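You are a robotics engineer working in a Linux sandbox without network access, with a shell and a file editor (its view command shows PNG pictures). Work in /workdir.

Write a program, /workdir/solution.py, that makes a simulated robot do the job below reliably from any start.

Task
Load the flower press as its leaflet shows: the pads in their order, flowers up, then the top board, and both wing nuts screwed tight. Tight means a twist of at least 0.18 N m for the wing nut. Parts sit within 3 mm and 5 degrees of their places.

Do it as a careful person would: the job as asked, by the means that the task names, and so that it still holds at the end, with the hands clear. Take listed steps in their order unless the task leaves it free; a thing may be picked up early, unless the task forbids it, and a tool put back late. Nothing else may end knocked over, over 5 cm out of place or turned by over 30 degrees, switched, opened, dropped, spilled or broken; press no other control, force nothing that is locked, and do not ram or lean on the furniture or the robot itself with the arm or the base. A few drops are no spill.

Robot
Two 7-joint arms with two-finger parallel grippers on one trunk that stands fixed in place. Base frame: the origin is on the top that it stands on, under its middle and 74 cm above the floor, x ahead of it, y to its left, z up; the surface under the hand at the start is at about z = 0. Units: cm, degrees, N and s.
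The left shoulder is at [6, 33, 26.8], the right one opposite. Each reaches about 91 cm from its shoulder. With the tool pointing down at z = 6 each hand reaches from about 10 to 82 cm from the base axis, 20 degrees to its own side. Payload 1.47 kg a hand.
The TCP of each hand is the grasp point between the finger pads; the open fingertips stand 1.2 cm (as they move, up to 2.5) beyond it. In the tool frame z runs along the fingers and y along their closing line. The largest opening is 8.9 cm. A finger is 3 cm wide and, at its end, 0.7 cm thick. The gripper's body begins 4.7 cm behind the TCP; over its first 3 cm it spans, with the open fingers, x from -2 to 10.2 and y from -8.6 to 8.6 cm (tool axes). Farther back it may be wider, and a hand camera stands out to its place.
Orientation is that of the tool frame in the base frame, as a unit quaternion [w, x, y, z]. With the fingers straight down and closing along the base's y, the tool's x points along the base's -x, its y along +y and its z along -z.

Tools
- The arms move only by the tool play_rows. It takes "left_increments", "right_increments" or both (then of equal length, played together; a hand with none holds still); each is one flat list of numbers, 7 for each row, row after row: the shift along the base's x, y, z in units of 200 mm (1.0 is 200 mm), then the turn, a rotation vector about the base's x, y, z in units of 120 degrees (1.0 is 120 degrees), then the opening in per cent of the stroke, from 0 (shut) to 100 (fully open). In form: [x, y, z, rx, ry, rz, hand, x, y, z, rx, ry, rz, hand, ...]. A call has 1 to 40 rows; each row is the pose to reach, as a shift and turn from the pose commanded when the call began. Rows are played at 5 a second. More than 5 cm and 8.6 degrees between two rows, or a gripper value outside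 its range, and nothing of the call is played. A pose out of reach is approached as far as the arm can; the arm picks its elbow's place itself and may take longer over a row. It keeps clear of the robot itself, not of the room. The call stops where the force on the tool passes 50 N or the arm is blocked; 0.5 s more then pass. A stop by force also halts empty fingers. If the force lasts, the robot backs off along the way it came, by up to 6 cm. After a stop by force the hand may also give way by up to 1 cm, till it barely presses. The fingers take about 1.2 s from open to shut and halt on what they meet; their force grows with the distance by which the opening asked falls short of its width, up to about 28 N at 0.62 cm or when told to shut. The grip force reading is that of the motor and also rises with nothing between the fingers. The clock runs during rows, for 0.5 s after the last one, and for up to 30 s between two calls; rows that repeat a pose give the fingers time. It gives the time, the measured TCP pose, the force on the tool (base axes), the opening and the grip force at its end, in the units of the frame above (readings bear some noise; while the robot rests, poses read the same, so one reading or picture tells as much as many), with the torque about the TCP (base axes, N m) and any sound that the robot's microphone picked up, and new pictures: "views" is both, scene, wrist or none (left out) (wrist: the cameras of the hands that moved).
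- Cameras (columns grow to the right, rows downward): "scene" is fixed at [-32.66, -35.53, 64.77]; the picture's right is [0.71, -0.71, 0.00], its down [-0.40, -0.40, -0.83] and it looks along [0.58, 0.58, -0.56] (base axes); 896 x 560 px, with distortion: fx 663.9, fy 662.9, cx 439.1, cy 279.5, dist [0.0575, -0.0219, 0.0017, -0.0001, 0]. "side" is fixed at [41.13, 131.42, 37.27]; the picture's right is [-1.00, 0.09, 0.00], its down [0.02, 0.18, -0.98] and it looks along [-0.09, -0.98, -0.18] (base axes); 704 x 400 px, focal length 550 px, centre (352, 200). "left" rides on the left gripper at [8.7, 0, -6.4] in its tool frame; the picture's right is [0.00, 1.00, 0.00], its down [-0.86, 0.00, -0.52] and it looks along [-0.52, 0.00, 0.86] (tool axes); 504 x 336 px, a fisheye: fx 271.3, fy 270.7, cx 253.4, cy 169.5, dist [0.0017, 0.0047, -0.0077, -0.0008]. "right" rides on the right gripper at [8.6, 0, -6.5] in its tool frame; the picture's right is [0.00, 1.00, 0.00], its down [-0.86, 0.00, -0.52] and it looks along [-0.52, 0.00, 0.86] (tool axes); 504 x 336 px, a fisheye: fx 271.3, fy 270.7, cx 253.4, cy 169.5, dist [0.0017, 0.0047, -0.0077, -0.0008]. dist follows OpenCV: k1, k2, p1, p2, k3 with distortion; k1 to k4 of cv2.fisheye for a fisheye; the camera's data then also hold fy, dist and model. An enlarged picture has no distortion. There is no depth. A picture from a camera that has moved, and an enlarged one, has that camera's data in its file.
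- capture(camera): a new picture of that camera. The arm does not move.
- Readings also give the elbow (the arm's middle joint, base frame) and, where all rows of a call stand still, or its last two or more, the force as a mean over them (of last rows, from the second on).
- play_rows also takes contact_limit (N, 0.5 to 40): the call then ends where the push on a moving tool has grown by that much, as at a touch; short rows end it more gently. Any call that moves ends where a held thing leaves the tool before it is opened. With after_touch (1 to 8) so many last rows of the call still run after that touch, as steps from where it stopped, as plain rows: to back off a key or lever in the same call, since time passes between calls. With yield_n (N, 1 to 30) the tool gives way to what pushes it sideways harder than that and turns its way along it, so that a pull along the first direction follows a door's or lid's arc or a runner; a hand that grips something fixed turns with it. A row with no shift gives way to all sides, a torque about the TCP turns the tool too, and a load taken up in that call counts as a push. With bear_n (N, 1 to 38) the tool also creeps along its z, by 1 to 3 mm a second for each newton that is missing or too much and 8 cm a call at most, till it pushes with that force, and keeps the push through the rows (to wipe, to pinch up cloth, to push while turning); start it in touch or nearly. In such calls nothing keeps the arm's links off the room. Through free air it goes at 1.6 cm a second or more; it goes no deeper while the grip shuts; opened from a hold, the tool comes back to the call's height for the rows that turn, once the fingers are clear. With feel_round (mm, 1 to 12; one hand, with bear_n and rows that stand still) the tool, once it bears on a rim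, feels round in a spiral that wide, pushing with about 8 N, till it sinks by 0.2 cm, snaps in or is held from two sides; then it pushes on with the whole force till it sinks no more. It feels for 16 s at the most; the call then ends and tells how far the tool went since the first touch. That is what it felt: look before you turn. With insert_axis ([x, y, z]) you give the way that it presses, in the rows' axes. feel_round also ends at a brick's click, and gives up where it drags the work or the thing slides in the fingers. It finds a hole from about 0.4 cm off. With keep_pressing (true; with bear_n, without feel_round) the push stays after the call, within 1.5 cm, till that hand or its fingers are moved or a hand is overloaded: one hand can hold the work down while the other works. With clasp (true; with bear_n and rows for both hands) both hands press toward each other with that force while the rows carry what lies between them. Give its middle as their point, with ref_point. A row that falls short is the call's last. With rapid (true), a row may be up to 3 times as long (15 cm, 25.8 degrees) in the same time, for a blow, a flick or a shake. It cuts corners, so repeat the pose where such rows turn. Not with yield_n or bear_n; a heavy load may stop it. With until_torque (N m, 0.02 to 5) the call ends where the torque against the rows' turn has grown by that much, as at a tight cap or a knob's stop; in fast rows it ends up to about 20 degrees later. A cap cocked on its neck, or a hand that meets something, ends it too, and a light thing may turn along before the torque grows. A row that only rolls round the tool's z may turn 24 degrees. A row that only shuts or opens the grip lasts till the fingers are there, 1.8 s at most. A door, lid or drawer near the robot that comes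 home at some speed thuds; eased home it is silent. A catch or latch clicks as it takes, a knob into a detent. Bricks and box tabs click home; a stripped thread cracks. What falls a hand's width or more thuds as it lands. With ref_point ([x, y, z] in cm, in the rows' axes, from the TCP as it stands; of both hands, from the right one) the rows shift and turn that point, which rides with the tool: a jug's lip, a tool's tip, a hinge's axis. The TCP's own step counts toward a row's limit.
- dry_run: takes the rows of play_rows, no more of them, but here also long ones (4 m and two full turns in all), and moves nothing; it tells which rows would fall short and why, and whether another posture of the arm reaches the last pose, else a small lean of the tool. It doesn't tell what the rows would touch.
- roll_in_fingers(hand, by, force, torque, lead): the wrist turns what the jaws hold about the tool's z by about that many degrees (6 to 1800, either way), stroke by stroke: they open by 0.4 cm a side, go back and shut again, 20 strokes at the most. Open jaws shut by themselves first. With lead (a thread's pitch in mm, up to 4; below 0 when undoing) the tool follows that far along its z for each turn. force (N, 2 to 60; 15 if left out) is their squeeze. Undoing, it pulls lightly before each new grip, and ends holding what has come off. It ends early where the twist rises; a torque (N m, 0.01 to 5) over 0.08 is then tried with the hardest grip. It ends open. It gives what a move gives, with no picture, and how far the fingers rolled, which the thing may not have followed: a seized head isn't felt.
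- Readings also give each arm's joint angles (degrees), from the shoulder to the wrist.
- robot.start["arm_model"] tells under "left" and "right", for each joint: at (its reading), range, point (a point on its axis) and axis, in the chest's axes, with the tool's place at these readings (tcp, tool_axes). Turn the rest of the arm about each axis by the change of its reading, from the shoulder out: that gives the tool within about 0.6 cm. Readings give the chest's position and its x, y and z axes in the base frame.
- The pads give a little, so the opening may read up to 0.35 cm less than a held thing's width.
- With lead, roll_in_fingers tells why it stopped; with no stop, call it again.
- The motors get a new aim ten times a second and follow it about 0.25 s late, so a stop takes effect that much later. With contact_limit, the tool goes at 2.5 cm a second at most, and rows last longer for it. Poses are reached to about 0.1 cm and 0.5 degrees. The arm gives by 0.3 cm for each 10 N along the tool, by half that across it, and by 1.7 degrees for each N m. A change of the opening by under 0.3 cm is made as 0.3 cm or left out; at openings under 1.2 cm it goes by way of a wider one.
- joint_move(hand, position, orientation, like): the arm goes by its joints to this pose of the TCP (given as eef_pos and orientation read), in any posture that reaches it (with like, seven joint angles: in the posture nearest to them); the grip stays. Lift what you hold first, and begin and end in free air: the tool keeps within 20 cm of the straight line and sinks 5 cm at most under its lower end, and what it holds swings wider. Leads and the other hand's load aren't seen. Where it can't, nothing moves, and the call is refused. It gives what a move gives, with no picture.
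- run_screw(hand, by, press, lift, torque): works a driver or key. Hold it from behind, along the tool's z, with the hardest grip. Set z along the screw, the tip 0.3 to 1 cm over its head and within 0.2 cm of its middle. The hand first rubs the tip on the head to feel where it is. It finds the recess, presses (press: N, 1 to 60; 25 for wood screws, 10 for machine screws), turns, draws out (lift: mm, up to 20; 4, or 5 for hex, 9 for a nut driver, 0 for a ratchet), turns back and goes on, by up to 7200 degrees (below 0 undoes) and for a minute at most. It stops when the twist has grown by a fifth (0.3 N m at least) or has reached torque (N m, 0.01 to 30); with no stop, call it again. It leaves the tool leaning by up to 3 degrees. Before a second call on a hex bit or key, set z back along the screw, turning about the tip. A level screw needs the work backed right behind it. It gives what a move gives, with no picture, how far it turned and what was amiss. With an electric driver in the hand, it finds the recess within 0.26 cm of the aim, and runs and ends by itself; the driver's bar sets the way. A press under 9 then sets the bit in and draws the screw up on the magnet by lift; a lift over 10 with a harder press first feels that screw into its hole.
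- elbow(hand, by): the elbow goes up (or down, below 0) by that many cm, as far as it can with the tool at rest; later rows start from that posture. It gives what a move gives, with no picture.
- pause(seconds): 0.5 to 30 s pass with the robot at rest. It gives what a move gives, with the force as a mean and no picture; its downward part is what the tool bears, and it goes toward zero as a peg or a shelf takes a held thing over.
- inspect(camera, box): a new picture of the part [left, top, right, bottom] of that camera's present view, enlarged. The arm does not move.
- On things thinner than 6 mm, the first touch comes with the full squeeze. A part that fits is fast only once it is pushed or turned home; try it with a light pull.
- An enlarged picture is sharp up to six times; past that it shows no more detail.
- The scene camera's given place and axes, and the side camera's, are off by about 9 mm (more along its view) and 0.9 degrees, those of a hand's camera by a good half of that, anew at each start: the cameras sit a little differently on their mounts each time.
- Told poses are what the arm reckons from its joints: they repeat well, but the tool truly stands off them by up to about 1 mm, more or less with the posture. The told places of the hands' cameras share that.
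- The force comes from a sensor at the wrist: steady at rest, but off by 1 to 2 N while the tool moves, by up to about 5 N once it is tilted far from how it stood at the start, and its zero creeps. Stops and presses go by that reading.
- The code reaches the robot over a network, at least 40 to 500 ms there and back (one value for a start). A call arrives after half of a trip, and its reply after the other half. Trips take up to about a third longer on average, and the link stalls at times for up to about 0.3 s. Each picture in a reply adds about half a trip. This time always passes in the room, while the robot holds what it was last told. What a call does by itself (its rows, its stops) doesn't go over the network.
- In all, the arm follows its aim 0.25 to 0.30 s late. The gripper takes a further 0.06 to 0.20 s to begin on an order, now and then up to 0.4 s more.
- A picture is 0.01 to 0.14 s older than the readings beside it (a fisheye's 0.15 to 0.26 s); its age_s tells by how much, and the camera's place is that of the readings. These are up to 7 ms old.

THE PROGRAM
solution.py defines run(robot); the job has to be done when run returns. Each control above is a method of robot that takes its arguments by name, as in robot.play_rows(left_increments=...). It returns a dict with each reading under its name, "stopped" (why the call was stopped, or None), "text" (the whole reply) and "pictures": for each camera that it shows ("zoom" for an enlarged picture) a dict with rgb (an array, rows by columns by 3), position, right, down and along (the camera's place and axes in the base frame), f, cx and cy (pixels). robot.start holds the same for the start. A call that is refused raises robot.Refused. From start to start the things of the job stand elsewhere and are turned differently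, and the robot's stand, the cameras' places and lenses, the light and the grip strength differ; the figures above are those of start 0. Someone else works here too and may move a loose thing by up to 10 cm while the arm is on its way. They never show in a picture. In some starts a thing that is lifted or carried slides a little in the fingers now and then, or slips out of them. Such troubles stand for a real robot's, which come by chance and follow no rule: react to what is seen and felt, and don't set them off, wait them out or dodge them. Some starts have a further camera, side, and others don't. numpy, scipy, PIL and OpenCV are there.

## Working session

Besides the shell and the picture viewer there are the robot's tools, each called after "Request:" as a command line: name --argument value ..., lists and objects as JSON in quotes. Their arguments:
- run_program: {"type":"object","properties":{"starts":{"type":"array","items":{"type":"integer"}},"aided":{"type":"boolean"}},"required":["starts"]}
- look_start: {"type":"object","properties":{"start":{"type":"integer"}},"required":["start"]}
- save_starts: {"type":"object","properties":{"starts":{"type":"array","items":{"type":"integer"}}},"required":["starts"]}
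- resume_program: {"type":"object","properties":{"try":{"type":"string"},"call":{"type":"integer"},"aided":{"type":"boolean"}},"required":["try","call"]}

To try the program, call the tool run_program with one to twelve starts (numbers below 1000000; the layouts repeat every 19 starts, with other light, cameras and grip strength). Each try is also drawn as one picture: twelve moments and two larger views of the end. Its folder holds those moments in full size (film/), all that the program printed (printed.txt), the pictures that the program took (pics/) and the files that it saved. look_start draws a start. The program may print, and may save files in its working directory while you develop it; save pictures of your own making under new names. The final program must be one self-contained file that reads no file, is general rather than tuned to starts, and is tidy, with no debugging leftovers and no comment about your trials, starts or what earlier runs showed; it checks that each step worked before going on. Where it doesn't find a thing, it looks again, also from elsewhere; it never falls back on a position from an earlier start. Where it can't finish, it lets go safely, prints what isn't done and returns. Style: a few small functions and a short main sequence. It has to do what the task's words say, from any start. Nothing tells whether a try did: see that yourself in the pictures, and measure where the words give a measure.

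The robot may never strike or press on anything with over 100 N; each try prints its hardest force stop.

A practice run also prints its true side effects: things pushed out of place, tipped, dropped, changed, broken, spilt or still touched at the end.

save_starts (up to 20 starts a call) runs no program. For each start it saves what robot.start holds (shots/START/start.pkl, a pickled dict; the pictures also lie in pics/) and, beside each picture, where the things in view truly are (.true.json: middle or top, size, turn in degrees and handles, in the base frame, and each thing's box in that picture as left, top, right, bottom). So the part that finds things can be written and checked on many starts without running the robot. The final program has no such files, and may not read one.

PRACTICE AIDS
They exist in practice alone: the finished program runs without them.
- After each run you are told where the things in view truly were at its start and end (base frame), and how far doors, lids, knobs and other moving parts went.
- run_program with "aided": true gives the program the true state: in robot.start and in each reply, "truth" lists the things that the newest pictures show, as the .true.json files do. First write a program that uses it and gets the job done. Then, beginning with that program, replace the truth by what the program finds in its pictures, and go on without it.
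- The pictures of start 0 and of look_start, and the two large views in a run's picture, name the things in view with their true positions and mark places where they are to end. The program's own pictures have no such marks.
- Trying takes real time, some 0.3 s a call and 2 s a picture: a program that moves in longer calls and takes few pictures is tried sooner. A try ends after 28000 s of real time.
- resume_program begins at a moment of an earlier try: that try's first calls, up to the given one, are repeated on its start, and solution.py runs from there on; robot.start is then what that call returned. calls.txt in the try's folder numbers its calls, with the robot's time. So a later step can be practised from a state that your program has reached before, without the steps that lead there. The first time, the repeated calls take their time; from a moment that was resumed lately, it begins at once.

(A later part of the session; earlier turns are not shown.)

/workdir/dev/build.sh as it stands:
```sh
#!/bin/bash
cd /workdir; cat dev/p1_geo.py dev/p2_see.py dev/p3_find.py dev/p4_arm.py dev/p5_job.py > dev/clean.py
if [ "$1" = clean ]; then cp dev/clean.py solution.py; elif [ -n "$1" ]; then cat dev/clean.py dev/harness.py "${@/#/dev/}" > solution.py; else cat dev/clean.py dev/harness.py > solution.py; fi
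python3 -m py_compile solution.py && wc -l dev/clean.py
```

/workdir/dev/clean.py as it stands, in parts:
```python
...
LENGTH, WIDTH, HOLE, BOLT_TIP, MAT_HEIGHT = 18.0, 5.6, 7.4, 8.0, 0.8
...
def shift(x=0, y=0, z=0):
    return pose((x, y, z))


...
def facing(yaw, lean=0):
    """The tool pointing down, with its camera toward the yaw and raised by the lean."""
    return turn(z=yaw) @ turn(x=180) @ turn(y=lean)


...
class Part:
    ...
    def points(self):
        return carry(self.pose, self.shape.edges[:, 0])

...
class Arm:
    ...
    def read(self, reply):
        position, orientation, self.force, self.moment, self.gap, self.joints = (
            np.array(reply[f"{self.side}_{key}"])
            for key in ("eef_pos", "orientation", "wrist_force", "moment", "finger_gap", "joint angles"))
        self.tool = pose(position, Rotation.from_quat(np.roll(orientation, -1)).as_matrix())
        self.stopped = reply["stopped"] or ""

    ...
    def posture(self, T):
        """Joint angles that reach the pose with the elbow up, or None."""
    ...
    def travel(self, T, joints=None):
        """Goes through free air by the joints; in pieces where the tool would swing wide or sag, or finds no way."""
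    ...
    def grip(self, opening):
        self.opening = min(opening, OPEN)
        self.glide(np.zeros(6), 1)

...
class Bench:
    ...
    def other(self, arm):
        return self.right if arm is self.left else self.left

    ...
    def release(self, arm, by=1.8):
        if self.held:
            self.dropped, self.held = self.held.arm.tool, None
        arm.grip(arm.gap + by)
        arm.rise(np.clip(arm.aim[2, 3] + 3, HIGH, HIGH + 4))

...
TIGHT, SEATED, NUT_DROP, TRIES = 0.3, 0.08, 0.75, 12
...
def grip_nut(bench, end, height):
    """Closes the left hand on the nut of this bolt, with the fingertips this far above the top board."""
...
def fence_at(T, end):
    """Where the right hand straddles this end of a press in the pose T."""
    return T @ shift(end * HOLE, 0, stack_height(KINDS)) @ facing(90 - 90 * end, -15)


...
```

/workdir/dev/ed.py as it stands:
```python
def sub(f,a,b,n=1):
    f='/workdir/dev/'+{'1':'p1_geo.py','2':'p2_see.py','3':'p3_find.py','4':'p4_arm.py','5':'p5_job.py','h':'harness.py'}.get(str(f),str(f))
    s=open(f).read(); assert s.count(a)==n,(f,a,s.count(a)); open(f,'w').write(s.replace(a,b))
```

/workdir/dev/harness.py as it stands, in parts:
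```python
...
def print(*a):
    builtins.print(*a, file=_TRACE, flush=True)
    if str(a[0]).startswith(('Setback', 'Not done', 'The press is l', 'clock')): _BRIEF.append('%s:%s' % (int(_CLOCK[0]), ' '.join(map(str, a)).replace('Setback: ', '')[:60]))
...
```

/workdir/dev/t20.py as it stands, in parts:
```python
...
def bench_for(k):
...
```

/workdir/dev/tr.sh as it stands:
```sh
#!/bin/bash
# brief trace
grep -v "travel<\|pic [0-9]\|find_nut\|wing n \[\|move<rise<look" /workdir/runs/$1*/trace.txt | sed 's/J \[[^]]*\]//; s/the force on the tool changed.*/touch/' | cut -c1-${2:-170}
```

```bash
cd /workdir/dev; cat > e73.py <<'E'
from ed import sub
sub(5, "top = max([MAT_HEIGHT, *(other.points[:, 2].max() for other in below)])", "top = max([MAT_HEIGHT + SLIDE, *(other.points[:, 2].max() for other in below)])")
sub(5, '''WORKPLACE = np.array([30, 4])
''', '''WORKPLACE, ASIDE = np.array([30, 4]), shift(34, 34, 24) @ facing(0)
SLIDE = 2.4  # room for a thing to sink in the fingers without catching on the craft board's edge
''')
sub(5, '''    station, fence = grip_nut(bench, end, 0.3), fence_at(press.pose, -end)
    right.grip(8)
''', '''    fence = fence_at(press.pose, -end)
    left.travel(ASIDE)
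    right.grip(8)
''')
sub(5, "resists = partial(stroke, left, station, TIGHT, 4.5, 0.06)", "resists = partial(stroke, left, grip_nut(bench, end, 0.3), TIGHT, 4.5, 0.06)")
sub(5, '''    bench.release(left, by=3)
    bench.release(right)
''', '''    bench.release(left, by=3)
    left.travel(ASIDE)
    bench.release(right)
''')
E
python3 e73.py; ./build.sh; awk 'length>122' clean.py; python3 -m pyflakes clean.py 2>/dev/null | head; cat > t73.py <<'E'
exec(open('/workdir/dev/t20.py').read().split("if __name__")[0])
b=bench_for(0); print(b.left.posture(ASIDE))
E
python3 t73.py; for s in 85 86; do echo == $s; ./tr.sh 047_start$s 150 | grep "Setback\|==>\|plan\|tumbled" | head -40; done
```

```text
1292 dev/clean.py
[ -2.  -39.2   0.  148.7   0.   70.4  -2. ]
== 85
52.0 plan [0.2s] press left grasp [ -7.4    0.     5.49  11.77 -11.77  89.44] w0.8 goal [ 34. -21.   0.] y0 t0
81.2 set_out_base [0.8s] ==> False {}
137.8 set_out_base [0.0s] ==> True {}
137.8 plan [0.8s] buttercup pad left grasp [ 0.    0.    2.28 -0.    0.    0.  ] w5.6 goal [ 33.91 -18.81   1.6 ] y9 t0
Setback: stopped in row 4 (left hand): the held thing left the tool; the commanded pose is now the measured one
189.9 plan [0.5s] buttercup pad left grasp [ 0.    0.    2.28 -0.    0.    0.  ] w5.6 goal [ 33.89 -18.83   1.6 ] y9 t0
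Setback: stopped in row 4 (left hand): the held thing left the tool; the commanded pose is now the measured one
254.3 plan [0.6s] buttercup pad left grasp [ 0.    0.    2.28 -0.    0.    0.  ] w5.6 goal [ 33.88 -18.82   1.6 ] y9 t0
289.6 load [1.4s] ==> True {'name': 'buttercup pad'}
289.6 plan [0.7s] cornflower pad left grasp [ 0.    0.    2.28 -0.    0.    0.  ] w5.6 goal [ 33.82 -18.87   2.5 ] y9 t0
325.2 load [1.3s] ==> True {'name': 'cornflower pad'}
325.2 plan [0.6s] dog rose pad left grasp [ 0.    0.    2.28 -0.    0.    0.  ] w5.6 goal [ 33.86 -18.84   3.4 ] y9 t0
Setback: stopped in row 1 (left hand): the held thing left the tool; the commanded pose is now the measured one
400.0 find_tumbled [20.7s] dog ro [ 33.98 -18.81   3.89] y9 t0 err [ 0.08  0.09 -0.01] y-0.4 t0
439.3 plan [0.6s] dog rose pad left grasp [ 0.    0.    2.28 -0.    0.    0.  ] w5.6 goal [ 33.81 -18.92   3.4 ] y9 t0
Setback: stopped in row 3 (left hand): the held thing left the tool; the commanded pose is now the measured one
511.6 find_tumbled [24.6s] dog ro [ 33.83 -18.73   3.89] y8 t0 err [ 0.03  0.07 -0.01] y-0.6 t0
551.3 plan [0.7s] dog rose pad left grasp [ 0.    0.    2.28 -0.    0.    0.  ] w5.6 goal [ 33.81 -18.92   3.4 ] y9 t0
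582.8 load [1.3s] ==> True {'name': 'dog rose pad'}
582.8 plan [0.9s] plain pad left grasp [ 0.    0.    2.28 -0.    0.    0.  ] w5.6 goal [ 33.79 -18.72   4.3 ] y9 t0
618.2 load [1.8s] ==> True {'name': 'plain pad'}
618.2 plan [0.6s] top board left grasp [ 0.    0.    2.28 -0.    0.    0.  ] w5.6 goal [ 33.84 -18.82   5.2 ] y9 t0
649.8 load [1.6s] ==> True {'name': 'top board'}
649.8 plan [0.1s] wing nut left grasp [ 0.    0.    2.71 -0.    0.    0.  ] w1.8 goal [ 26.49 -19.9    7.25] y90 t0
737.7 start_nut [2.0s] ==> True {'end': -1}
737.7 plan [0.0s] wing nut left grasp [ 0.    0.    2.71 -0.    0.    0.  ] w1.8 goal [ 41.25 -17.79   7.25] y90 t0
786.6 start_nut [1.9s] ==> True {'end': 1}
954.3 tighten [2.6s] ==> True {'end': -1}
954.3 plan [0.1s] press left grasp [ 0.    0.    5.33 -0.    0.    0.  ] w5.8 goal [32.   6.   0.8] y0 t0
984.7 tighten [4.3s] ==> False {'end': 1}
1258.3 tighten [2.5s] ==> True {'end': 1}
1305.8 tighten [1.2s] ==> True {'end': -1}
== 86
Setback: the press is not to be seen as it should be
90.3 plan [0.1s] press left grasp [ -7.4    0.     5.49  11.77 -11.77  89.44] w0.8 goal [ 32. -16.   0.] y0 t0
123.6 set_out_base [0.8s] ==> False {}
179.8 set_out_base [0.0s] ==> True {}
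179.8 plan [0.4s] buttercup pad left grasp [ 0.    0.    2.28 -0.    0.    0.  ] w5.6 goal [ 31.78 -13.89   1.6 ] y17 t0
Setback: the left arm fell short: stopped (left hand): the held thing left the tool; the commanded pose is now the measured one
250.2 plan [0.5s] buttercup pad left grasp [ 0.    0.    2.28 -0.    0.    0.  ] w5.6 goal [ 31.77 -13.87   1.6 ] y17 t0
286.0 load [1.4s] ==> True {'name': 'buttercup pad'}
286.0 plan [0.4s] cornflower pad left grasp [ 2.    0.    2.28 -0.    0.    0.  ] w5.6 goal [ 31.71 -13.88   2.5 ] y16 t0
323.4 load [1.2s] ==> True {'name': 'cornflower pad'}
323.4 plan [0.5s] dog rose pad left grasp [ 0.    0.    2.28 -0.    0.    0.  ] w5.6 goal [ 31.75 -13.83   3.4 ] y16 t0
361.2 load [1.3s] ==> True {'name': 'dog rose pad'}
361.2 plan [0.4s] plain pad left grasp [ 0.    0.    2.28 -0.    0.    0.  ] w5.6 goal [ 31.81 -13.81   4.3 ] y16 t0
398.9 load [1.8s] ==> True {'name': 'plain pad'}
398.9 plan [0.6s] top board left grasp [ -0.    -0.     2.28  -0.    -0.   180.  ] w5.6 goal [ 31.9  -13.79   5.2 ] y16 t0
Setback: stopped in row 4 (left hand): the held thing left the tool; the commanded pose is now the measured one
471.3 plan [0.6s] top board left grasp [ -0.    -0.     2.28  -0.    -0.   180.  ] w5.6 goal [ 31.98 -13.76   5.2 ] y16 t0
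507.1 load [1.9s] ==> True {'name': 'top board'}
507.1 plan [0.0s] wing nut left grasp [ 0.    0.    2.71 -0.    0.    0.  ] w1.8 goal [ 24.92 -15.83   7.25] y90 t0
Setback: the fingers missed the wing nut
586.8 plan [0.0s] wing nut left grasp [ 0.    0.    2.71 -0.    0.    0.  ] w1.8 goal [ 24.88 -15.84   7.25] y90 t0
704.6 start_nut [2.6s] ==> True {'end': -1}
704.6 plan [0.0s] wing nut left grasp [ 0.    0.    2.71 -0.    0.    0.  ] w1.8 goal [ 39.38 -12.62   7.25] y90 t0
826.0 start_nut [2.6s] ==> True {'end': 1}
942.1 tighten [1.8s] ==> True {'end': -1}
942.1 plan [0.0s] press left grasp [ 0.    0.    5.33 -0.    0.    0.  ] w5.8 goal [34.  0.  0.] y0 t0
965.5 tighten [3.4s] ==> False {'end': 1}
1135.6 tighten [1.5s] ==> True {'end': 1}
1185.4 tighten [1.8s] ==> True {'end': -1}
```

```bash
cd /workdir/dev; mkdir -p bak48; cp p?_*.py bak48/; ./build.sh clean; cmp clean.py ../solution.py && grep -c "" ../solution.py; grep -n "truth\|open(\|pickle" ../solution.py; grep -n "#" ../solution.py; ls ../runs | sed 's/.*start//' | sort -n | uniq | tr '\n' ' '
```

```text
1292 dev/clean.py
1292
43:# ---------------------------------------------------------------- geometry
228:# ---------------------------------------------------------------- seeing
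372:# ---------------------------------------------------------------- finding the parts
598:# ---------------------------------------------------------------- the arms
738:# ---------------------------------------------------------------- ways to take hold
780:# ---------------------------------------------------------------- the bench
784:SLIDE = 2.4  # room for a thing to sink in the fingers without catching on the craft board's edge
796:        self.right.model["range"][1, 0] = -24  # keeps this elbow from swinging back toward the wall
835:    # ---- looking
934:    # ---- moving
1096:# ---------------------------------------------------------------- the steps; each tells whether it is done
0 1 2 4 5 6 7 9 11 12 13 14 15 16 18 19 21 23 24 25 26 27 30 32 33 34 36 38 39 41 42 43 47 48 49 50 52 54 56 57 58 59 60 63 64 65 69 70 74 76 77 78 79 80 81 82 83 84 85 86 87 88 89 90 91 92 93 94 95 96 97 98 99 
```

Request:
run_program --starts '[100,101,102,103,104,105,106,107,108,109,110,111]'

```text
start 100: the program ran to its end; ended at 1483 s after 758 calls; force stops 0; side effects: none; picture: runs/048_start100/film.png
truly, at the start (base frame, cm): press base middle [15.5, -10.5, 4.4], turned -75.0 degrees; buttercup pad middle [33.7, 8.4, 1.3], turned 0.0 degrees; cornflower pad middle [33.7, 35.4, 1.3], turned 0.0 degrees; dog rose pad middle [14.4, 18.4, 1.3], turned 50.0 degrees; plain pad middle [33.7, 26.4, 1.3], turned 0.0 degrees; top board middle [33.7, -0.6, 1.4], turned 0.0 degrees; wing nut middle [24.9, -9.2, 1.1], turned 86.0 degrees; wing nut middle [35.2, -9.6, 1.1], turned 135.0 degrees; leaflet middle [55.4, 17.9, 13.3], turned -90.0 degrees; welcome sign middle [61.7, -21.4, 2.5], turned -90.0 degrees; craft board middle [28.8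, 17.8, 0.4], turned -90.0 degrees
truly, at the end (base frame, cm): press base middle [30.2, 3.7, 4.8], turned -4.0 degrees; buttercup pad middle [30.3, 3.6, 2.8], turned -4.0 degrees; cornflower pad middle [30.2, 3.7, 3.7], turned -4.0 degrees; dog rose pad middle [30.2, 3.7, 4.6], turned -4.0 degrees; plain pad middle [30.2, 3.7, 5.5], turned -4.0 degrees; top board middle [30.2, 3.7, 6.6], turned -4.0 degrees; wing nut middle [22.8, 4.3, 8.3], turned -65.0 degrees; wing nut middle [37.6, 3.1, 8.3], turned -56.0 degrees; craft board middle [28.8, 17.8, 0.4], turned -90.0 degrees; leaflet middle [55.4, 17.9, 13.3], turned -90.0 degrees; welcome sign middle [61.7, -21.4, 2.5], turned -90.0 degrees
Setback: the left arm fell short: stopped (left hand): the held thing left the tool; the commanded pose is now the measured one
Setback: the hand met something over the buttercup pad
Setback: stopped in row 4 (left hand): the held thing left the tool; the commanded pose is now the measured one
Setback: the top board does not go over the bolts
Setback: the fingers missed the wing nut
The press is loaded and tight.

start 101: the program ran to its end; ended at 1684 s after 1044 calls; force stops 0; side effects: none; picture: runs/048_start101/film.png
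truly, at the start (base frame, cm): press base middle [22.4, 22.7, 4.8], turned -90.0 degrees; buttercup pad middle [37.7, 12.1, 1.3], turned 0.0 degrees; cornflower pad middle [37.9, 39.1, 1.3], turned 0.0 degrees; dog rose pad middle [37.8, 21.1, 1.3], turned 0.0 degrees; plain pad middle [37.9, 30.1, 1.3], turned 0.0 degrees; top board middle [34.4, 2.1, 1.4], turned -173.0 degrees; wing nut middle [20.0, 2.6, 1.9], turned -154.0 degrees; wing nut middle [21.3, -3.6, 1.1], turned -15.0 degrees; craft board middle [32.9, 21.6, 0.4], turned -90.0 degrees; leaflet middle [60.4, 22.9, 13.3], turned -90.0 degrees; welcome sign middle [66.7, -16.4, 2.5], turned -90.0 degrees
truly, at the end (base frame, cm): press base middle [31.9, -12.2, 4.0], turned -164.0 degrees; buttercup pad middle [31.9, -12.2, 2.1], turned 16.0 degrees; cornflower pad middle [31.9, -12.2, 2.9], turned 16.0 degrees; dog rose pad middle [31.9, -12.2, 3.8], turned 16.0 degrees; plain pad middle [31.9, -12.2, 4.7], turned 16.0 degrees; top board middle [31.9, -12.2, 5.8], turned 16.0 degrees; wing nut middle [39.0, -10.2, 7.7], turned -92.0 degrees; wing nut middle [24.8, -14.2, 7.7], turned 87.0 degrees; welcome sign middle [66.7, -16.4, 2.5], turned -90.0 degrees; craft board middle [32.9, 21.6, 0.4], turned -90.0 degrees; leaflet middle [60.4, 22.9, 13.3], turned -90.0 degrees; ironing basket middle [56.7, -46.1, 4.5], turned 0.0 degrees
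Setback: the fingers missed the cornflower pad
Setback: the left arm fell short: stopped (left hand): the held thing left the tool; the commanded pose is now the measured one
Setback: the hand met something over the wing nut
Setback: stopped in row 4 (left hand): the held thing left the tool; the commanded pose is now the measured one
Setback: the left arm finds no way
Setback: the left arm finds no way
Setback: the left arm finds no way
Setback: the left arm finds no way
Setback: the left arm finds no way
Setback: the left arm finds no way
Setback: the left arm finds no way
Setback: the left arm finds no way
Setback: the left arm finds no way
Setback: the left arm finds no way
Setback: the left arm finds no way
Setback: the left arm finds no way
Not done: tighten the first wing nut, tighten the second wing nut

start 102: the program ran to its end; ended at 1185 s after 540 calls; force stops 0; side effects: none; picture: runs/048_start102/film.png
truly, at the start (base frame, cm): press base middle [18.3, 18.9, 4.8], turned -90.0 degrees; buttercup pad middle [33.7, 8.4, 1.3], turned 0.0 degrees; cornflower pad middle [34.0, 37.5, 1.3], turned 0.0 degrees; dog rose pad middle [33.7, 17.4, 1.3], turned 0.0 degrees; plain pad middle [33.7, 26.4, 1.3], turned 0.0 degrees; top board middle [31.4, -8.1, 1.2], turned 147.0 degrees; wing nut middle [11.6, -5.7, 0.8], turned 107.0 degrees; wing nut middle [17.0, -11.5, 1.1], turned -52.0 degrees; leaflet middle [55.4, 17.9, 13.3], turned -90.0 degrees; craft board middle [28.8, 17.8, 0.4], turned -90.0 degrees
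truly, at the end (base frame, cm): press base middle [30.0, 3.7, 4.8], turned -4.0 degrees; buttercup pad middle [30.1, 3.7, 2.8], turned -3.0 degrees; cornflower pad middle [30.1, 3.7, 3.7], turned -3.0 degrees; dog rose pad middle [30.1, 3.7, 4.6], turned -3.0 degrees; plain pad middle [30.1, 3.7, 5.5], turned -4.0 degrees; top board middle [30.0, 3.7, 6.6], turned -3.0 degrees; wing nut middle [37.4, 3.2, 8.3], turned 117.0 degrees; wing nut middle [22.6, 4.2, 8.3], turned 143.0 degrees; craft board middle [28.8, 17.8, 0.4], turned -90.0 degrees; leaflet middle [55.4, 17.9, 13.3], turned -90.0 degrees; welcome sign middle [61.7, -21.4, 2.5], turned -90.0 degrees
The press is loaded and tight.

start 103: the program ran to its end; ended at 968 s after 543 calls; force stops 0; side effects: none; picture: runs/048_start103/film.png
truly, at the start (base frame, cm): press base middle [22.3, 33.6, 4.8], turned -89.0 degrees; buttercup pad middle [37.9, 23.5, 1.3], turned 1.0 degrees; cornflower pad middle [37.3, 50.5, 1.3], turned 1.0 degrees; dog rose pad middle [37.7, 32.5, 1.3], turned 1.0 degrees; plain pad middle [37.5, 41.5, 1.3], turned 1.0 degrees; top board middle [37.0, 7.9, 1.2], turned -107.0 degrees; wing nut middle [20.0, 18.2, 1.9], turned -146.0 degrees; wing nut middle [20.1, 2.4, 1.1], turned 95.0 degrees; leaflet middle [60.4, 32.9, 13.3], turned -90.0 degrees; craft board middle [32.8, 32.8, 0.4], turned -89.0 degrees; welcome sign middle [66.7, -6.4, 2.5], turned -90.0 degrees
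truly, at the end (base frame, cm): press base middle [30.3, 3.4, 4.0], turned 179.0 degrees; buttercup pad middle [30.3, 3.4, 2.0], turned -1.0 degrees; cornflower pad middle [30.3, 3.4, 2.9], turned -1.0 degrees; dog rose pad middle [30.2, 3.4, 3.8], turned -1.0 degrees; plain pad middle [30.3, 3.4, 4.7], turned -1.0 degrees; top board middle [30.2, 3.4, 5.8], turned -1.0 degrees; wing nut middle [37.7, 3.3, 7.5], turned 129.0 degrees; wing nut middle [22.9, 3.5, 7.5], turned -51.0 degrees; craft board middle [32.8, 32.8, 0.4], turned -89.0 degrees; welcome sign middle [66.7, -6.4, 2.5], turned -90.0 degrees; leaflet middle [60.4, 32.9, 13.3], turned -90.0 degrees
Setback: the hand met something over the buttercup pad
Setback: the press is not to be seen as it should be
The press is loaded and tight.

start 104: the program ran to its end; ended at 1392 s after 832 calls; force stops 0; side effects: none; picture: runs/048_start104/film.png
truly, at the start (base frame, cm): press base middle [21.3, 24.3, 4.8], turned -88.0 degrees; buttercup pad middle [37.0, 14.3, 1.3], turned 2.0 degrees; cornflower pad middle [36.2, 41.3, 1.3], turned 2.0 degrees; dog rose pad middle [36.7, 23.3, 1.3], turned 2.0 degrees; plain pad middle [36.5, 32.3, 1.3], turned 2.0 degrees; top board middle [37.2, -2.0, 1.2], turned 59.0 degrees; wing nut middle [21.3, 7.7, 1.9], turned 29.0 degrees; wing nut middle [21.2, -5.3, 1.1], turned -107.0 degrees; leaflet middle [60.4, 22.9, 13.3], turned -90.0 degrees; craft board middle [31.8, 23.6, 0.4], turned -88.0 degrees; welcome sign middle [66.7, -16.4, 2.5], turned -90.0 degrees
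truly, at the end (base frame, cm): press base middle [33.7, -18.9, 4.0], turned -164.0 degrees; buttercup pad middle [33.8, -19.0, 2.1], turned 16.0 degrees; cornflower pad middle [33.8, -19.0, 2.9], turned 16.0 degrees; dog rose pad middle [33.8, -18.9, 3.8], turned 17.0 degrees; plain pad middle [33.8, -19.0, 4.7], turned 17.0 degrees; top board middle [33.8, -19.0, 5.8], turned 17.0 degrees; wing nut middle [26.6, -21.0, 7.7], turned 89.0 degrees; wing nut middle [40.8, -16.9, 7.7], turned -91.0 degrees; welcome sign middle [66.7, -16.4, 2.5], turned -90.0 degrees; ironing basket middle [56.7, -46.1, 4.5], turned 0.0 degrees; craft board middle [31.8, 23.6, 0.4], turned -88.0 degrees; leaflet middle [60.4, 22.9, 13.3], turned -90.0 degrees
Setback: the left arm finds no way
Setback: the left arm finds no way
Setback: the left arm finds no way
Setback: the left arm finds no way
Setback: the left arm finds no way
Setback: the left arm finds no way
Setback: the left arm finds no way
Setback: the left arm finds no way
Setback: the left arm finds no way
Setback: the left arm finds no way
Setback: the left arm finds no way
Setback: the left arm finds no way
Not done: tighten the first wing nut, tighten the second wing nut

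start 105: the program ran to its end; ended at 1480 s after 797 calls; force stops 0; side effects: none; picture: runs/048_start105/film.png
truly, at the start (base frame, cm): press base middle [22.9, 28.0, 4.8], turned -91.0 degrees; buttercup pad middle [38.0, 17.1, 1.3], turned -1.0 degrees; cornflower pad middle [38.7, 44.1, 1.3], turned -1.0 degrees; dog rose pad middle [38.2, 26.1, 1.3], turned -1.0 degrees; plain pad middle [38.4, 35.1, 1.3], turned -1.0 degrees; top board middle [35.9, 2.4, 1.3], turned 124.0 degrees; wing nut middle [24.2, 9.8, 1.9], turned -175.0 degrees; wing nut middle [23.0, -1.9, 1.1], turned 78.0 degrees; leaflet middle [60.4, 27.9, 13.3], turned -90.0 degrees; welcome sign middle [66.7, -11.4, 2.5], turned -90.0 degrees; craft board middle [33.3, 26.6, 0.4], turned -91.0 degrees
truly, at the end (base frame, cm): press base middle [33.7, -14.2, 4.0], turned -164.0 degrees; buttercup pad middle [33.7, -14.2, 2.0], turned 16.0 degrees; cornflower pad middle [33.8, -14.2, 2.9], turned 16.0 degrees; dog rose pad middle [33.8, -14.2, 3.8], turned 16.0 degrees; plain pad middle [33.8, -14.2, 4.7], turned -164.0 degrees; top board middle [33.7, -14.2, 5.8], turned 16.0 degrees; wing nut middle [26.6, -16.2, 8.1], turned -122.0 degrees; wing nut middle [40.8, -12.2, 7.8], turned 33.0 degrees; welcome sign middle [66.7, -11.4, 2.5], turned -90.0 degrees; ironing basket middle [56.7, -41.1, 4.5], turned 0.0 degrees; craft board middle [33.3, 26.7, 0.4], turned -91.0 degrees
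Setback: the left arm finds no way
Setback: the left arm finds no way
Setback: the left arm finds no way
Setback: the left arm finds no way
Setback: the left arm finds no way
Setback: the left arm finds no way
Setback: the left arm finds no way
Setback: the left arm finds no way
Setback: the left arm finds no way
Setback: the left arm finds no way
Setback: the left arm finds no way
Setback: the left arm finds no way
Not done: tighten the first wing nut, tighten the second wing nut

start 106: the program ran to its end; ended at 928 s after 468 calls; force stops 0; side effects: none; picture: runs/048_start106/film.png
truly, at the start (base frame, cm): press base middle [14.0, 18.5, 4.6], turned 170.0 degrees; buttercup pad middle [33.7, 8.4, 1.3], turned 0.0 degrees; cornflower pad middle [33.7, 35.4, 1.3], turned 0.0 degrees; dog rose pad middle [33.7, 17.4, 1.3], turned 0.0 degrees; plain pad middle [33.7, 26.4, 1.3], turned 0.0 degrees; top board middle [29.7, -7.1, 1.2], turned 78.0 degrees; wing nut middle [42.4, -0.8, 1.9], turned -170.0 degrees; wing nut middle [12.7, -0.7, 1.2], turned 11.0 degrees; leaflet middle [55.4, 17.9, 13.3], turned -90.0 degrees; craft board middle [28.8, 17.8, 0.4], turned -90.0 degrees; welcome sign middle [61.7, -21.4, 2.5], turned -90.0 degrees
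truly, at the end (base frame, cm): press base middle [30.2, 3.7, 4.8], turned 177.0 degrees; buttercup pad middle [30.2, 3.6, 2.8], turned -3.0 degrees; cornflower pad middle [30.2, 3.8, 3.7], turned -3.0 degrees; dog rose pad middle [30.3, 3.7, 4.6], turned -3.0 degrees; plain pad middle [30.3, 3.7, 5.5], turned -3.0 degrees; top board middle [30.3, 3.7, 6.6], turned -3.0 degrees; wing nut middle [22.8, 4.1, 8.3], turned 85.0 degrees; wing nut middle [37.6, 3.3, 8.3], turned -96.0 degrees; craft board middle [28.8, 17.8, 0.4], turned -90.0 degrees; leaflet middle [55.4, 17.9, 13.3], turned -90.0 degrees; welcome sign middle [61.7, -21.4, 2.5], turned -90.0 degrees
The press is loaded and tight.

start 107: the program ran to its end; ended at 1045 s after 462 calls; force stops 0; side effects: none; picture: runs/048_start107/film.png
truly, at the start (base frame, cm): press base middle [13.1, 18.4, 4.6], turned -11.0 degrees; buttercup pad middle [32.8, 9.0, 1.3], turned -1.0 degrees; cornflower pad middle [33.4, 36.0, 1.3], turned -1.0 degrees; dog rose pad middle [33.0, 18.0, 1.3], turned -1.0 degrees; plain pad middle [33.2, 27.0, 1.3], turned -1.0 degrees; top board middle [33.7, -3.1, 1.4], turned 7.0 degrees; wing nut middle [18.5, 10.0, 1.9], turned 36.0 degrees; wing nut middle [17.6, -9.0, 1.1], turned 57.0 degrees; leaflet middle [55.4, 17.9, 13.3], turned -90.0 degrees; craft board middle [28.1, 18.5, 0.4], turned -91.0 degrees; welcome sign middle [61.7, -21.4, 2.5], turned -90.0 degrees
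truly, at the end (base frame, cm): press base middle [30.3, 3.4, 4.8], turned -3.0 degrees; buttercup pad middle [30.4, 3.3, 2.8], turned -3.0 degrees; cornflower pad middle [30.3, 3.4, 3.7], turned -3.0 degrees; dog rose pad middle [30.3, 3.4, 4.6], turned -3.0 degrees; plain pad middle [30.3, 3.4, 5.5], turned -3.0 degrees; top board middle [30.3, 3.4, 6.6], turned -3.0 degrees; wing nut middle [22.9, 3.8, 8.3], turned -55.0 degrees; wing nut middle [37.7, 2.9, 8.3], turned -90.0 degrees; craft board middle [28.1, 18.5, 0.4], turned -91.0 degrees; leaflet middle [55.4, 17.9, 13.3], turned -90.0 degrees; welcome sign middle [61.7, -21.4, 2.5], turned -90.0 degrees
Setback: stopped in row 4 (left hand): the held thing left the tool; the commanded pose is now the measured one
The press is loaded and tight.

start 108: the program ran to its end; ended at 1121 s after 623 calls; force stops 0; side effects: none; picture: runs/048_start108/film.png
truly, at the start (base frame, cm): press base middle [19.4, 14.3, 4.8], turned -75.0 degrees; buttercup pad middle [38.7, 13.4, 1.3], turned 0.0 degrees; cornflower pad middle [38.7, 40.4, 1.3], turned 0.0 degrees; dog rose pad middle [38.7, 22.4, 1.3], turned 0.0 degrees; plain pad middle [38.7, 31.4, 1.3], turned 0.0 degrees; top board middle [38.7, 4.4, 1.4], turned 0.0 degrees; wing nut middle [27.1, 11.4, 1.9], turned -79.0 degrees; wing nut middle [34.7, -10.4, 1.1], turned -61.0 degrees; leaflet middle [59.8, 23.3, 13.3], turned -90.0 degrees; craft board middle [33.7, 22.8, 0.4], turned -90.0 degrees; welcome sign middle [66.7, -16.4, 2.5], turned -90.0 degrees
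truly, at the end (base frame, cm): press base middle [30.0, 4.9, 4.8], turned -3.0 degrees; buttercup pad middle [30.1, 4.8, 2.8], turned -3.0 degrees; cornflower pad middle [30.0, 4.8, 3.7], turned -3.0 degrees; dog rose pad middle [30.0, 4.8, 4.6], turned -3.0 degrees; plain pad middle [30.0, 4.8, 5.5], turned 177.0 degrees; top board middle [30.0, 4.8, 6.6], turned -3.0 degrees; wing nut middle [37.4, 4.5, 8.3], turned 164.0 degrees; wing nut middle [22.6, 5.2, 8.3], turned -175.0 degrees; craft board middle [33.8, 22.8, 0.4], turned -90.0 degrees; leaflet middle [59.8, 23.3, 13.3], turned -90.0 degrees; welcome sign middle [66.7, -16.4, 2.5], turned -90.0 degrees
Setback: the left arm fell short: stopped (left hand): the held thing left the tool; the commanded pose is now the measured one
Setback: the left arm fell short: stopped (left hand): the held thing left the tool; the commanded pose is now the measured one
Setback: the left arm fell short: stopped (left hand): the held thing left the tool; the commanded pose is now the measured one
Setback: stopped in row 4 (left hand): the held thing left the tool; the commanded pose is now the measured one
The press is loaded and tight.

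start 109: the program ran to its end; ended at 1035 s after 558 calls; force stops 0; side effects: none; picture: runs/048_start109/film.png
truly, at the start (base frame, cm): press base middle [18.4, 29.4, 4.8], turned -89.0 degrees; buttercup pad middle [34.0, 19.2, 1.3], turned 1.0 degrees; cornflower pad middle [33.4, 46.2, 1.3], turned 1.0 degrees; dog rose pad middle [33.8, 28.2, 1.3], turned 1.0 degrees; plain pad middle [33.6, 37.2, 1.3], turned 1.0 degrees; top board middle [30.9, 3.3, 1.2], turned 37.0 degrees; wing nut middle [13.0, 6.4, 1.1], turned -44.0 degrees; wing nut middle [13.5, 12.4, 1.4], turned -179.0 degrees; leaflet middle [55.4, 27.9, 13.3], turned -90.0 degrees; welcome sign middle [61.7, -11.4, 2.5], turned -90.0 degrees; craft board middle [28.9, 28.5, 0.4], turned -89.0 degrees
truly, at the end (base frame, cm): press base middle [32.4, 10.9, 4.8], turned 177.0 degrees; buttercup pad middle [32.4, 10.8, 2.8], turned -3.0 degrees; cornflower pad middle [32.4, 10.9, 3.7], turned -3.0 degrees; dog rose pad middle [32.5, 10.8, 4.6], turned -3.0 degrees; plain pad middle [32.5, 10.8, 5.5], turned -3.0 degrees; top board middle [32.5, 10.8, 6.6], turned -3.0 degrees; wing nut middle [25.0, 11.3, 8.3], turned 71.0 degrees; wing nut middle [39.8, 10.5, 8.3], turned 61.0 degrees; craft board middle [28.9, 28.5, 0.4], turned -89.0 degrees; leaflet middle [55.4, 27.9, 13.3], turned -90.0 degrees; welcome sign middle [61.7, -11.4, 2.5], turned -90.0 degrees
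Setback: the left arm finds no way
The press is loaded and tight.

start 110: the program ran to its end; ended at 973 s after 475 calls; force stops 0; side effects: none; picture: runs/048_start110/film.png
truly, at the start (base frame, cm): press base middle [17.6, 33.2, 4.5], turned 98.0 degrees; buttercup pad middle [38.7, 23.4, 1.3], turned 0.0 degrees; cornflower pad middle [38.7, 50.4, 1.3], turned 0.0 degrees; dog rose pad middle [38.7, 32.4, 1.3], turned 0.0 degrees; plain pad middle [38.7, 41.4, 1.3], turned 0.0 degrees; top board middle [37.8, 5.5, 1.1], turned 80.0 degrees; wing nut middle [25.8, 5.9, 1.1], turned -125.0 degrees; wing nut middle [21.1, 19.5, 1.9], turned 73.0 degrees; leaflet middle [59.9, 31.2, 13.3], turned -90.0 degrees; craft board middle [33.8, 32.8, 0.4], turned -90.0 degrees; welcome sign middle [66.7, -6.4, 2.5], turned -90.0 degrees
truly, at the end (base frame, cm): press base middle [30.1, 4.2, 4.0], turned 178.0 degrees; buttercup pad middle [30.2, 4.2, 2.0], turned -2.0 degrees; cornflower pad middle [30.2, 4.1, 2.9], turned -2.0 degrees; dog rose pad middle [30.2, 4.1, 3.8], turned -2.0 degrees; plain pad middle [30.2, 4.1, 4.7], turned -2.0 degrees; top board middle [30.1, 4.1, 5.8], turned -2.0 degrees; wing nut middle [37.5, 3.9, 7.5], turned 105.0 degrees; wing nut middle [22.7, 4.4, 7.5], turned -66.0 degrees; craft board middle [33.8, 32.8, 0.4], turned -90.0 degrees; welcome sign middle [66.7, -6.4, 2.5], turned -90.0 degrees; leaflet middle [59.9, 31.2, 13.3], turned -90.0 degrees
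The press is loaded and tight.

start 111: the program ran to its end; ended at 871 s after 442 calls; force stops 0; side effects: none; picture: runs/048_start111/film.png
truly, at the start (base frame, cm): press base middle [17.9, 19.9, 4.5], turned -175.0 degrees; buttercup pad middle [38.7, 8.4, 1.3], turned 0.0 degrees; cornflower pad middle [38.7, 35.4, 1.3], turned 0.0 degrees; dog rose pad middle [38.7, 17.4, 1.3], turned 0.0 degrees; plain pad middle [38.7, 26.4, 1.3], turned 0.0 degrees; top board middle [38.7, -0.6, 1.4], turned 0.0 degrees; wing nut middle [22.2, 11.2, 1.9], turned -96.0 degrees; wing nut middle [37.3, -11.7, 1.1], turned 171.0 degrees; leaflet middle [60.1, 17.0, 13.3], turned -89.0 degrees; craft board middle [33.8, 17.8, 0.4], turned -90.0 degrees
truly, at the end (base frame, cm): press base middle [30.2, 4.0, 4.8], turned 175.0 degrees; buttercup pad middle [30.3, 4.0, 2.8], turned -5.0 degrees; cornflower pad middle [30.2, 4.1, 3.7], turned -5.0 degrees; dog rose pad middle [30.2, 4.1, 4.6], turned -5.0 degrees; plain pad middle [30.2, 4.1, 5.5], turned -5.0 degrees; top board middle [30.2, 4.1, 6.6], turned -5.0 degrees; wing nut middle [22.8, 4.6, 8.3], turned 144.0 degrees; wing nut middle [37.6, 3.4, 8.3], turned -66.0 degrees; craft board middle [33.8, 17.8, 0.4], turned -90.0 degrees; leaflet middle [60.1, 17.0, 13.3], turned -89.0 degrees
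The press is loaded and tight.
```

```bash
cd /workdir; ls runs | tail -15; cat runs/048_start104/printed.txt | head -40; tail -60 runs/048_start104/calls.txt | cut -c1-220
```

```text
047_start97
047_start98
047_start99
048_start100
048_start101
048_start102
048_start103
048_start104
048_start105
048_start106
048_start107
048_start108
048_start109
048_start110
048_start111
Setback: the left arm finds no way
Setback: the left arm finds no way
Setback: the left arm finds no way
Setback: the left arm finds no way
Setback: the left arm finds no way
Setback: the left arm finds no way
Setback: the left arm finds no way
Setback: the left arm finds no way
Setback: the left arm finds no way
Setback: the left arm finds no way
Setback: the left arm finds no way
Setback: the left arm finds no way
Not done: tighten the first wing nut, tighten the second wing nut
737 1291.8 s play_rows
738 1294.0 s joint_move
739 1295.2 s joint_move
740 1299.0 s play_rows
741 1300.3 s play_rows
742 1301.7 s play_rows
743 1304.4 s joint_move
744 1306.9 s joint_move
745 1308.2 s joint_move
746 1309.8 s play_rows
747 1310.7 s play_rows
748 1311.9 s play_rows
749 1313.4 s play_rows
750 1314.5 s joint_move
751 1316.8 s joint_move
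752 1319.0 s joint_move
753 1320.5 s joint_move
754 1322.3 s joint_move
755 1324.3 s joint_move
756 1325.5 s pause
757 1325.6 s capture
758 1328.2 s joint_move
759 1330.1 s joint_move
760 1331.2 s pause
761 1331.4 s capture
762 1333.3 s joint_move
763 1334.9 s joint_move
764 1336.0 s pause
765 1336.2 s capture
766 1340.3 s joint_move
767 1341.5 s pause
768 1341.6 s capture
769 1343.8 s joint_move
770 1344.9 s pause
771 1345.1 s capture
772 1356.5 s joint_move
773 1358.2 s joint_move
774 1359.4 s pause
775 1359.5 s inspect
776 1361.2 s joint_move
777 1362.3 s pause
778 1362.4 s inspect
779 1364.8 s joint_move
780 1366.6 s joint_move
781 1367.8 s play_rows
782 1370.1 s joint_move
783 1371.3 s joint_move
784 1375.1 s play_rows
785 1376.4 s play_rows
786 1377.8 s play_rows
787 1380.5 s joint_move
788 1382.2 s joint_move
789 1383.5 s joint_move
790 1385.1 s play_rows
791 1386.0 s play_rows
792 1387.4 s play_rows
793 1389.1 s play_rows
794 1390.2 s play_rows
795 1391.0 s play_rows
796 1392.3 s play_rows
```

```bash
cd /workdir/dev; cat p4_arm.py
```

```text
# ---------------------------------------------------------------- the arms

OPEN, HIGH, TOUCH = 8.88, 14, 6
ROW_UNITS = np.array([20, 20, 20, 120, 120, 120, OPEN / 100])


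class Arm:
    """One arm, its gripper and its camera. The aim is the pose last commanded, the tool the pose measured."""

    def __init__(self, robot, side, resting):
        self.robot, self.side, self.resting = robot, side, np.array(resting, float)
        self.model = {key: np.array(value) for key, value in robot.start["arm_model"][side].items()}
        self.foot = self.model["point"][0, :2]
        self.read(robot.start)
        self.aim, self.opening, self.mount = self.tool, OPEN, np.zeros(6)
        self.camera = View(robot.start["pictures"][side], self.tool, self.gap, self.mount)

    def read(self, reply):
        position, orientation, self.force, self.moment, self.gap, self.joints = (
            np.array(reply[f"{self.side}_{key}"])
            for key in ("eef_pos", "orientation", "wrist_force", "moment", "finger_gap", "joint angles"))
        self.tool = pose(position, Rotation.from_quat(np.roll(orientation, -1)).as_matrix())
        self.stopped = reply["stopped"] or ""

    def call(self, name, **arguments):
        try:
            return getattr(self.robot, name)(**arguments)
        except self.robot.Refused as refusal:
            raise Setback(f"{name} was refused: {refusal}") from None

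    def forward(self, joints):
        """The tool's pose at these joint angles, and how each joint moves it."""
        T, axes, points = pose(self.robot.start["chest position"]), [], []
        for axis, point, angle in zip(self.model["axis"], self.model["point"], joints - self.model["at"]):
            axes.append(T[:3, :3] @ axis)
            points.append(carry(T, point))
            T = T @ pose(point) @ turn(*axis * angle) @ pose(-point)
        T = T @ pose(self.model["tcp"], self.model["tool_axes"].T)
        return T, np.c_[np.radians(np.cross(axes, T[:3, 3] - points)), axes].T

    def posture(self, T):
        """Joint angles that reach the pose with the elbow up, or None."""
        sense, bearing = np.sign(self.model["axis"][0, 2]), heading(T[:2, 3] - self.foot)
        joints = np.array([sense * bearing, 0, 0, 125, 0, 55, sense * wrap(bearing - 90 - heading(T[:, 1]))])
        weights = np.array([1, 1, 1, 0.2, 0.2, 0.2])
        for _ in range(30):
            now, rates = self.forward(joints)
            error, rates = offset(now, T) * weights, rates * weights[:, None] * [1, 1, 0, 1, 1, 1, 1]
            if norm(error) < 0.05:
                joints[6] = wrap(joints[6])
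                low, high = self.model["range"].T
                return joints if ((joints > low + 9) & (joints < high - 9)).all() else None
            step = np.linalg.solve(rates.T @ rates + 2e-4 * np.eye(7), rates.T @ error)
            joints = joints + step * min(1, 25 / abs(step).max())
        return None

    def reaches(self, T):
        """Whether the arm can come straight down to the pose; with a nearly straight wrist it would lurch."""
        low, high = self.posture(T), self.posture(raised(T, HIGH))
        return low is not None and high is not None and min(abs(low[5]), high[5] * np.sign(low[5])) > 16

    def travel(self, T, joints=None):
        """Goes through free air by the joints; in pieces where the tool would swing wide or sag, or finds no way."""
        joints = self.posture(T) if joints is None else joints
        need(joints is not None, "a pose is out of reach")
        swung, straight = self.forward((self.joints + joints) / 2)[0], (self.tool[:3, 3] + T[:3, 3]) / 2
        halfway, stray = pose(straight, swung[:3, :3]), swung[:3, 3] - straight
        divisible = apart(self.tool, T) > 12 and self.posture(halfway) is not None
        if (divisible and (norm(stray) > 4 or stray[2] < -0.7)) or not self.swing(T, joints):
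            need(divisible, f"the {self.side} arm finds no way")
            self.travel(halfway)
            self.travel(T, joints)

    def swing(self, T, joints):
        """One move by the joints; tells whether the robot took it on."""
        orientation = np.roll(Rotation.from_matrix(T[:3, :3]).as_quat(), 1)
        if norm(offset(self.aim, T)) > 0.01:
            try:
                self.read(self.call("joint_move", hand=self.side, position=T[:3, 3].tolist(),
                                    orientation=orientation.tolist(), like=joints.tolist()))
            except Setback:
                return False
            self.aim = self.tool if self.stopped else T
            need(not self.stopped and apart(self.tool, T) < 1, f"the {self.side} arm fell short: {self.stopped}")
        return True

    def glide(self, way, count, **limits):
        """Shifts and turns the tool evenly over so many rows, or till one of the limits stops it."""
        count = int(np.clip(np.ceil(count), 1, 40))
        rows = np.c_[np.outer(np.arange(1, count + 1) / count, way), np.full(count, self.opening)] / ROW_UNITS
        self.read(self.call("play_rows", **{f"{self.side}_increments": rows.ravel().tolist()}, **limits))
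        if "row's line" in self.stopped:
            way = way * (offset(self.aim, self.tool) @ way) / (way @ way)
        elif self.stopped:
            way = offset(self.aim, self.tool)
        self.aim = pose(self.aim[:3, 3] + way[:3], turn(*way[3:])[:3, :3] @ self.aim[:3, :3])
        need(not self.stopped or "asked" in self.stopped, self.stopped)

    def move(self, T):
        way = offset(self.aim, T)
        self.glide(way, max(norm(way[:3]) / 2.5, norm(way[3:]) / 6))

    def feel(self, T, step=0.5):
        """Moves slowly toward the pose and stops at a touch; tells whether it got there freely."""
        way, force = offset(self.aim, T), self.force
        self.glide(way, max(norm(way[:3]) / step, norm(way[3:]) / 6), contact_limit=TOUCH)
        return apart(self.tool, T) < 0.4 and norm(self.force - force) < TOUCH / 2

    def rise(self, z=HIGH):
        if self.aim[2, 3] < z - 0.1:
            self.move(raised(self.aim, z))

    def grip(self, opening):
        self.opening = min(opening, OPEN)
        self.glide(np.zeros(6), 1)

    def close_on(self, width):
        self.grip(width - 1 if width > 3 else 0)
        return self.holds(width)

    def holds(self, width):
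        return abs(self.gap - width) < min(0.4, 0.6 * width)

    def rest(self):
        self.rise()
        self.travel(self.forward(self.resting)[0], self.resting)

    def look(self, point=None):
        """A picture of the hand's camera; given a point, an enlarged one of what is around it."""
        self.read(self.call("pause", seconds=0.5))
        if point is None:
            picture = self.call("capture", camera=self.side)["pictures"][self.side]
        else:
            self.camera.tool = self.tool
            centre, half = self.camera.project(point), 3.4 * self.camera.lens["f"] / norm(point - self.camera.eye)
            box = np.clip([centre - half, centre + half], 0, self.camera.image.shape[1::-1])
            picture = self.call("inspect", camera=self.side, box=box.astype(int).ravel().tolist())["pictures"]["zoom"]
        return View(picture, self.tool, self.gap, self.mount)


# ---------------------------------------------------------------- ways to take hold

Grasp = namedtuple("Grasp", "pose width opening")
BOSS, WING, WING_TIPS, CLEAR_OF_WINGS, PASSING_OFFSET = 1.8, 0.36, 3.9, 4.8, 2.3


def grasp_at(point, yaw, lean, width, depth, slack=1.4):
    """Fingers that close across the yaw and reach this deep past a point of the part."""
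    return Grasp(pose(point) @ facing(yaw, lean) @ shift(z=depth - finger_reach(width)), width, max(width, BOSS) + slack)


def hand_points(grasp):
    """Points of the hand that could meet something as it comes down and closes."""
    across, side = np.linspace(-1.5, 1.5, 5), np.array([-0.5, 0.5])
    tips = [grid(across, side * (gap + thickness), [finger_reach(gap)])
            for gap, thickness in product((grasp.width, grasp.opening), (0.3, 1.4))]
    knuckles = grid(across, side * (grasp.opening + 4.4), [finger_reach(grasp.opening) - 2.4])
    body = grid([-2, -1, 0, 1, 2], np.linspace(-8.6, 8.6, 19), [-4.7])
    camera = grid(np.linspace(2.2, 10.2, 9), [-2.4, -1.2, 0, 1.2, 2.4], [-4.7])
    wrist = [np.c_[circle(5.3), np.full(24, z)] for z in (-13, -21, -29)]
    return np.concatenate([points.reshape(-1, 3) for points in (*tips, knuckles, body, camera, *wrist)])


SLAB_GRASPS = [grasp_at((x, 0, 0.6), yaw, lean, WIDTH, depth - abs(lean) / 50, slack)
               for slack, places in ((1.4, (0, 2, -2, 4, -4)), (0.6, (0, 2, -2, 4, -4)), (1.4, (6.5, -6.5)))
               for lean, depth, x, yaw in product((0, 20, -20), (0.48, 0.2), places, (0, 180))]
FACE_DOWN_GRASPS = [grasp._replace(pose=shift(z=0.9) @ turn(x=180) @ grasp.pose) for grasp in SLAB_GRASPS]
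PASSING_GRASPS = [grasp._replace(pose=grasp.pose @ shift(PASSING_OFFSET)) for grasp in FACE_DOWN_GRASPS[:2]]
EDGE_GRASPS = [grasp._replace(pose=shift(z=0.5) @ turn(x=side) @ turn(z=yaw) @ grasp.pose)
               for grasp in (grasp_at((0, 0, WIDTH / 2), 0, lean, 0.95, 1.5) for lean in (0, 20, -20, 40, -40, 55))
               for side, yaw in product((90, -90), (0, 180))]
BOLT_GRASPS = [grasp_at((x, 0, 5.5), yaw, lean, 0.8, 2.5, slack=2.5)
               for lean in (0, 15, -15, 30, -30) for x in (-HOLE, HOLE) for yaw in (90, -90)]
PRESS_GRASPS = [grasp_at((x, 0, 5.3), yaw, 0, WIDTH + 0.15, 2.1, slack=2.2) for x in (0, 2, -2) for yaw in (0, 180)]
NUT_GRASPS = [grasp_at((0, 0, z), yaw, lean, width, depth) for lean in (0, 15, -15, 30, -30)
              for z, width, depth in ((0.6, BOSS, 0.4 - abs(lean) / 70), (1.7, WING, 0.25 - abs(lean) / 50))
              for yaw in (0, 180)]
TURNING_GRASPS = [grasp_at((0, 0, z), yaw + way, lean, width, depth)
                  for z, yaw, width in ((0.6, 0, BOSS), (1.55, 90, WING_TIPS)) for depth in (0.5, 0.3, 0.1)
                  for lean in range(-180, 180, 10) for way in (0, 180)]
```

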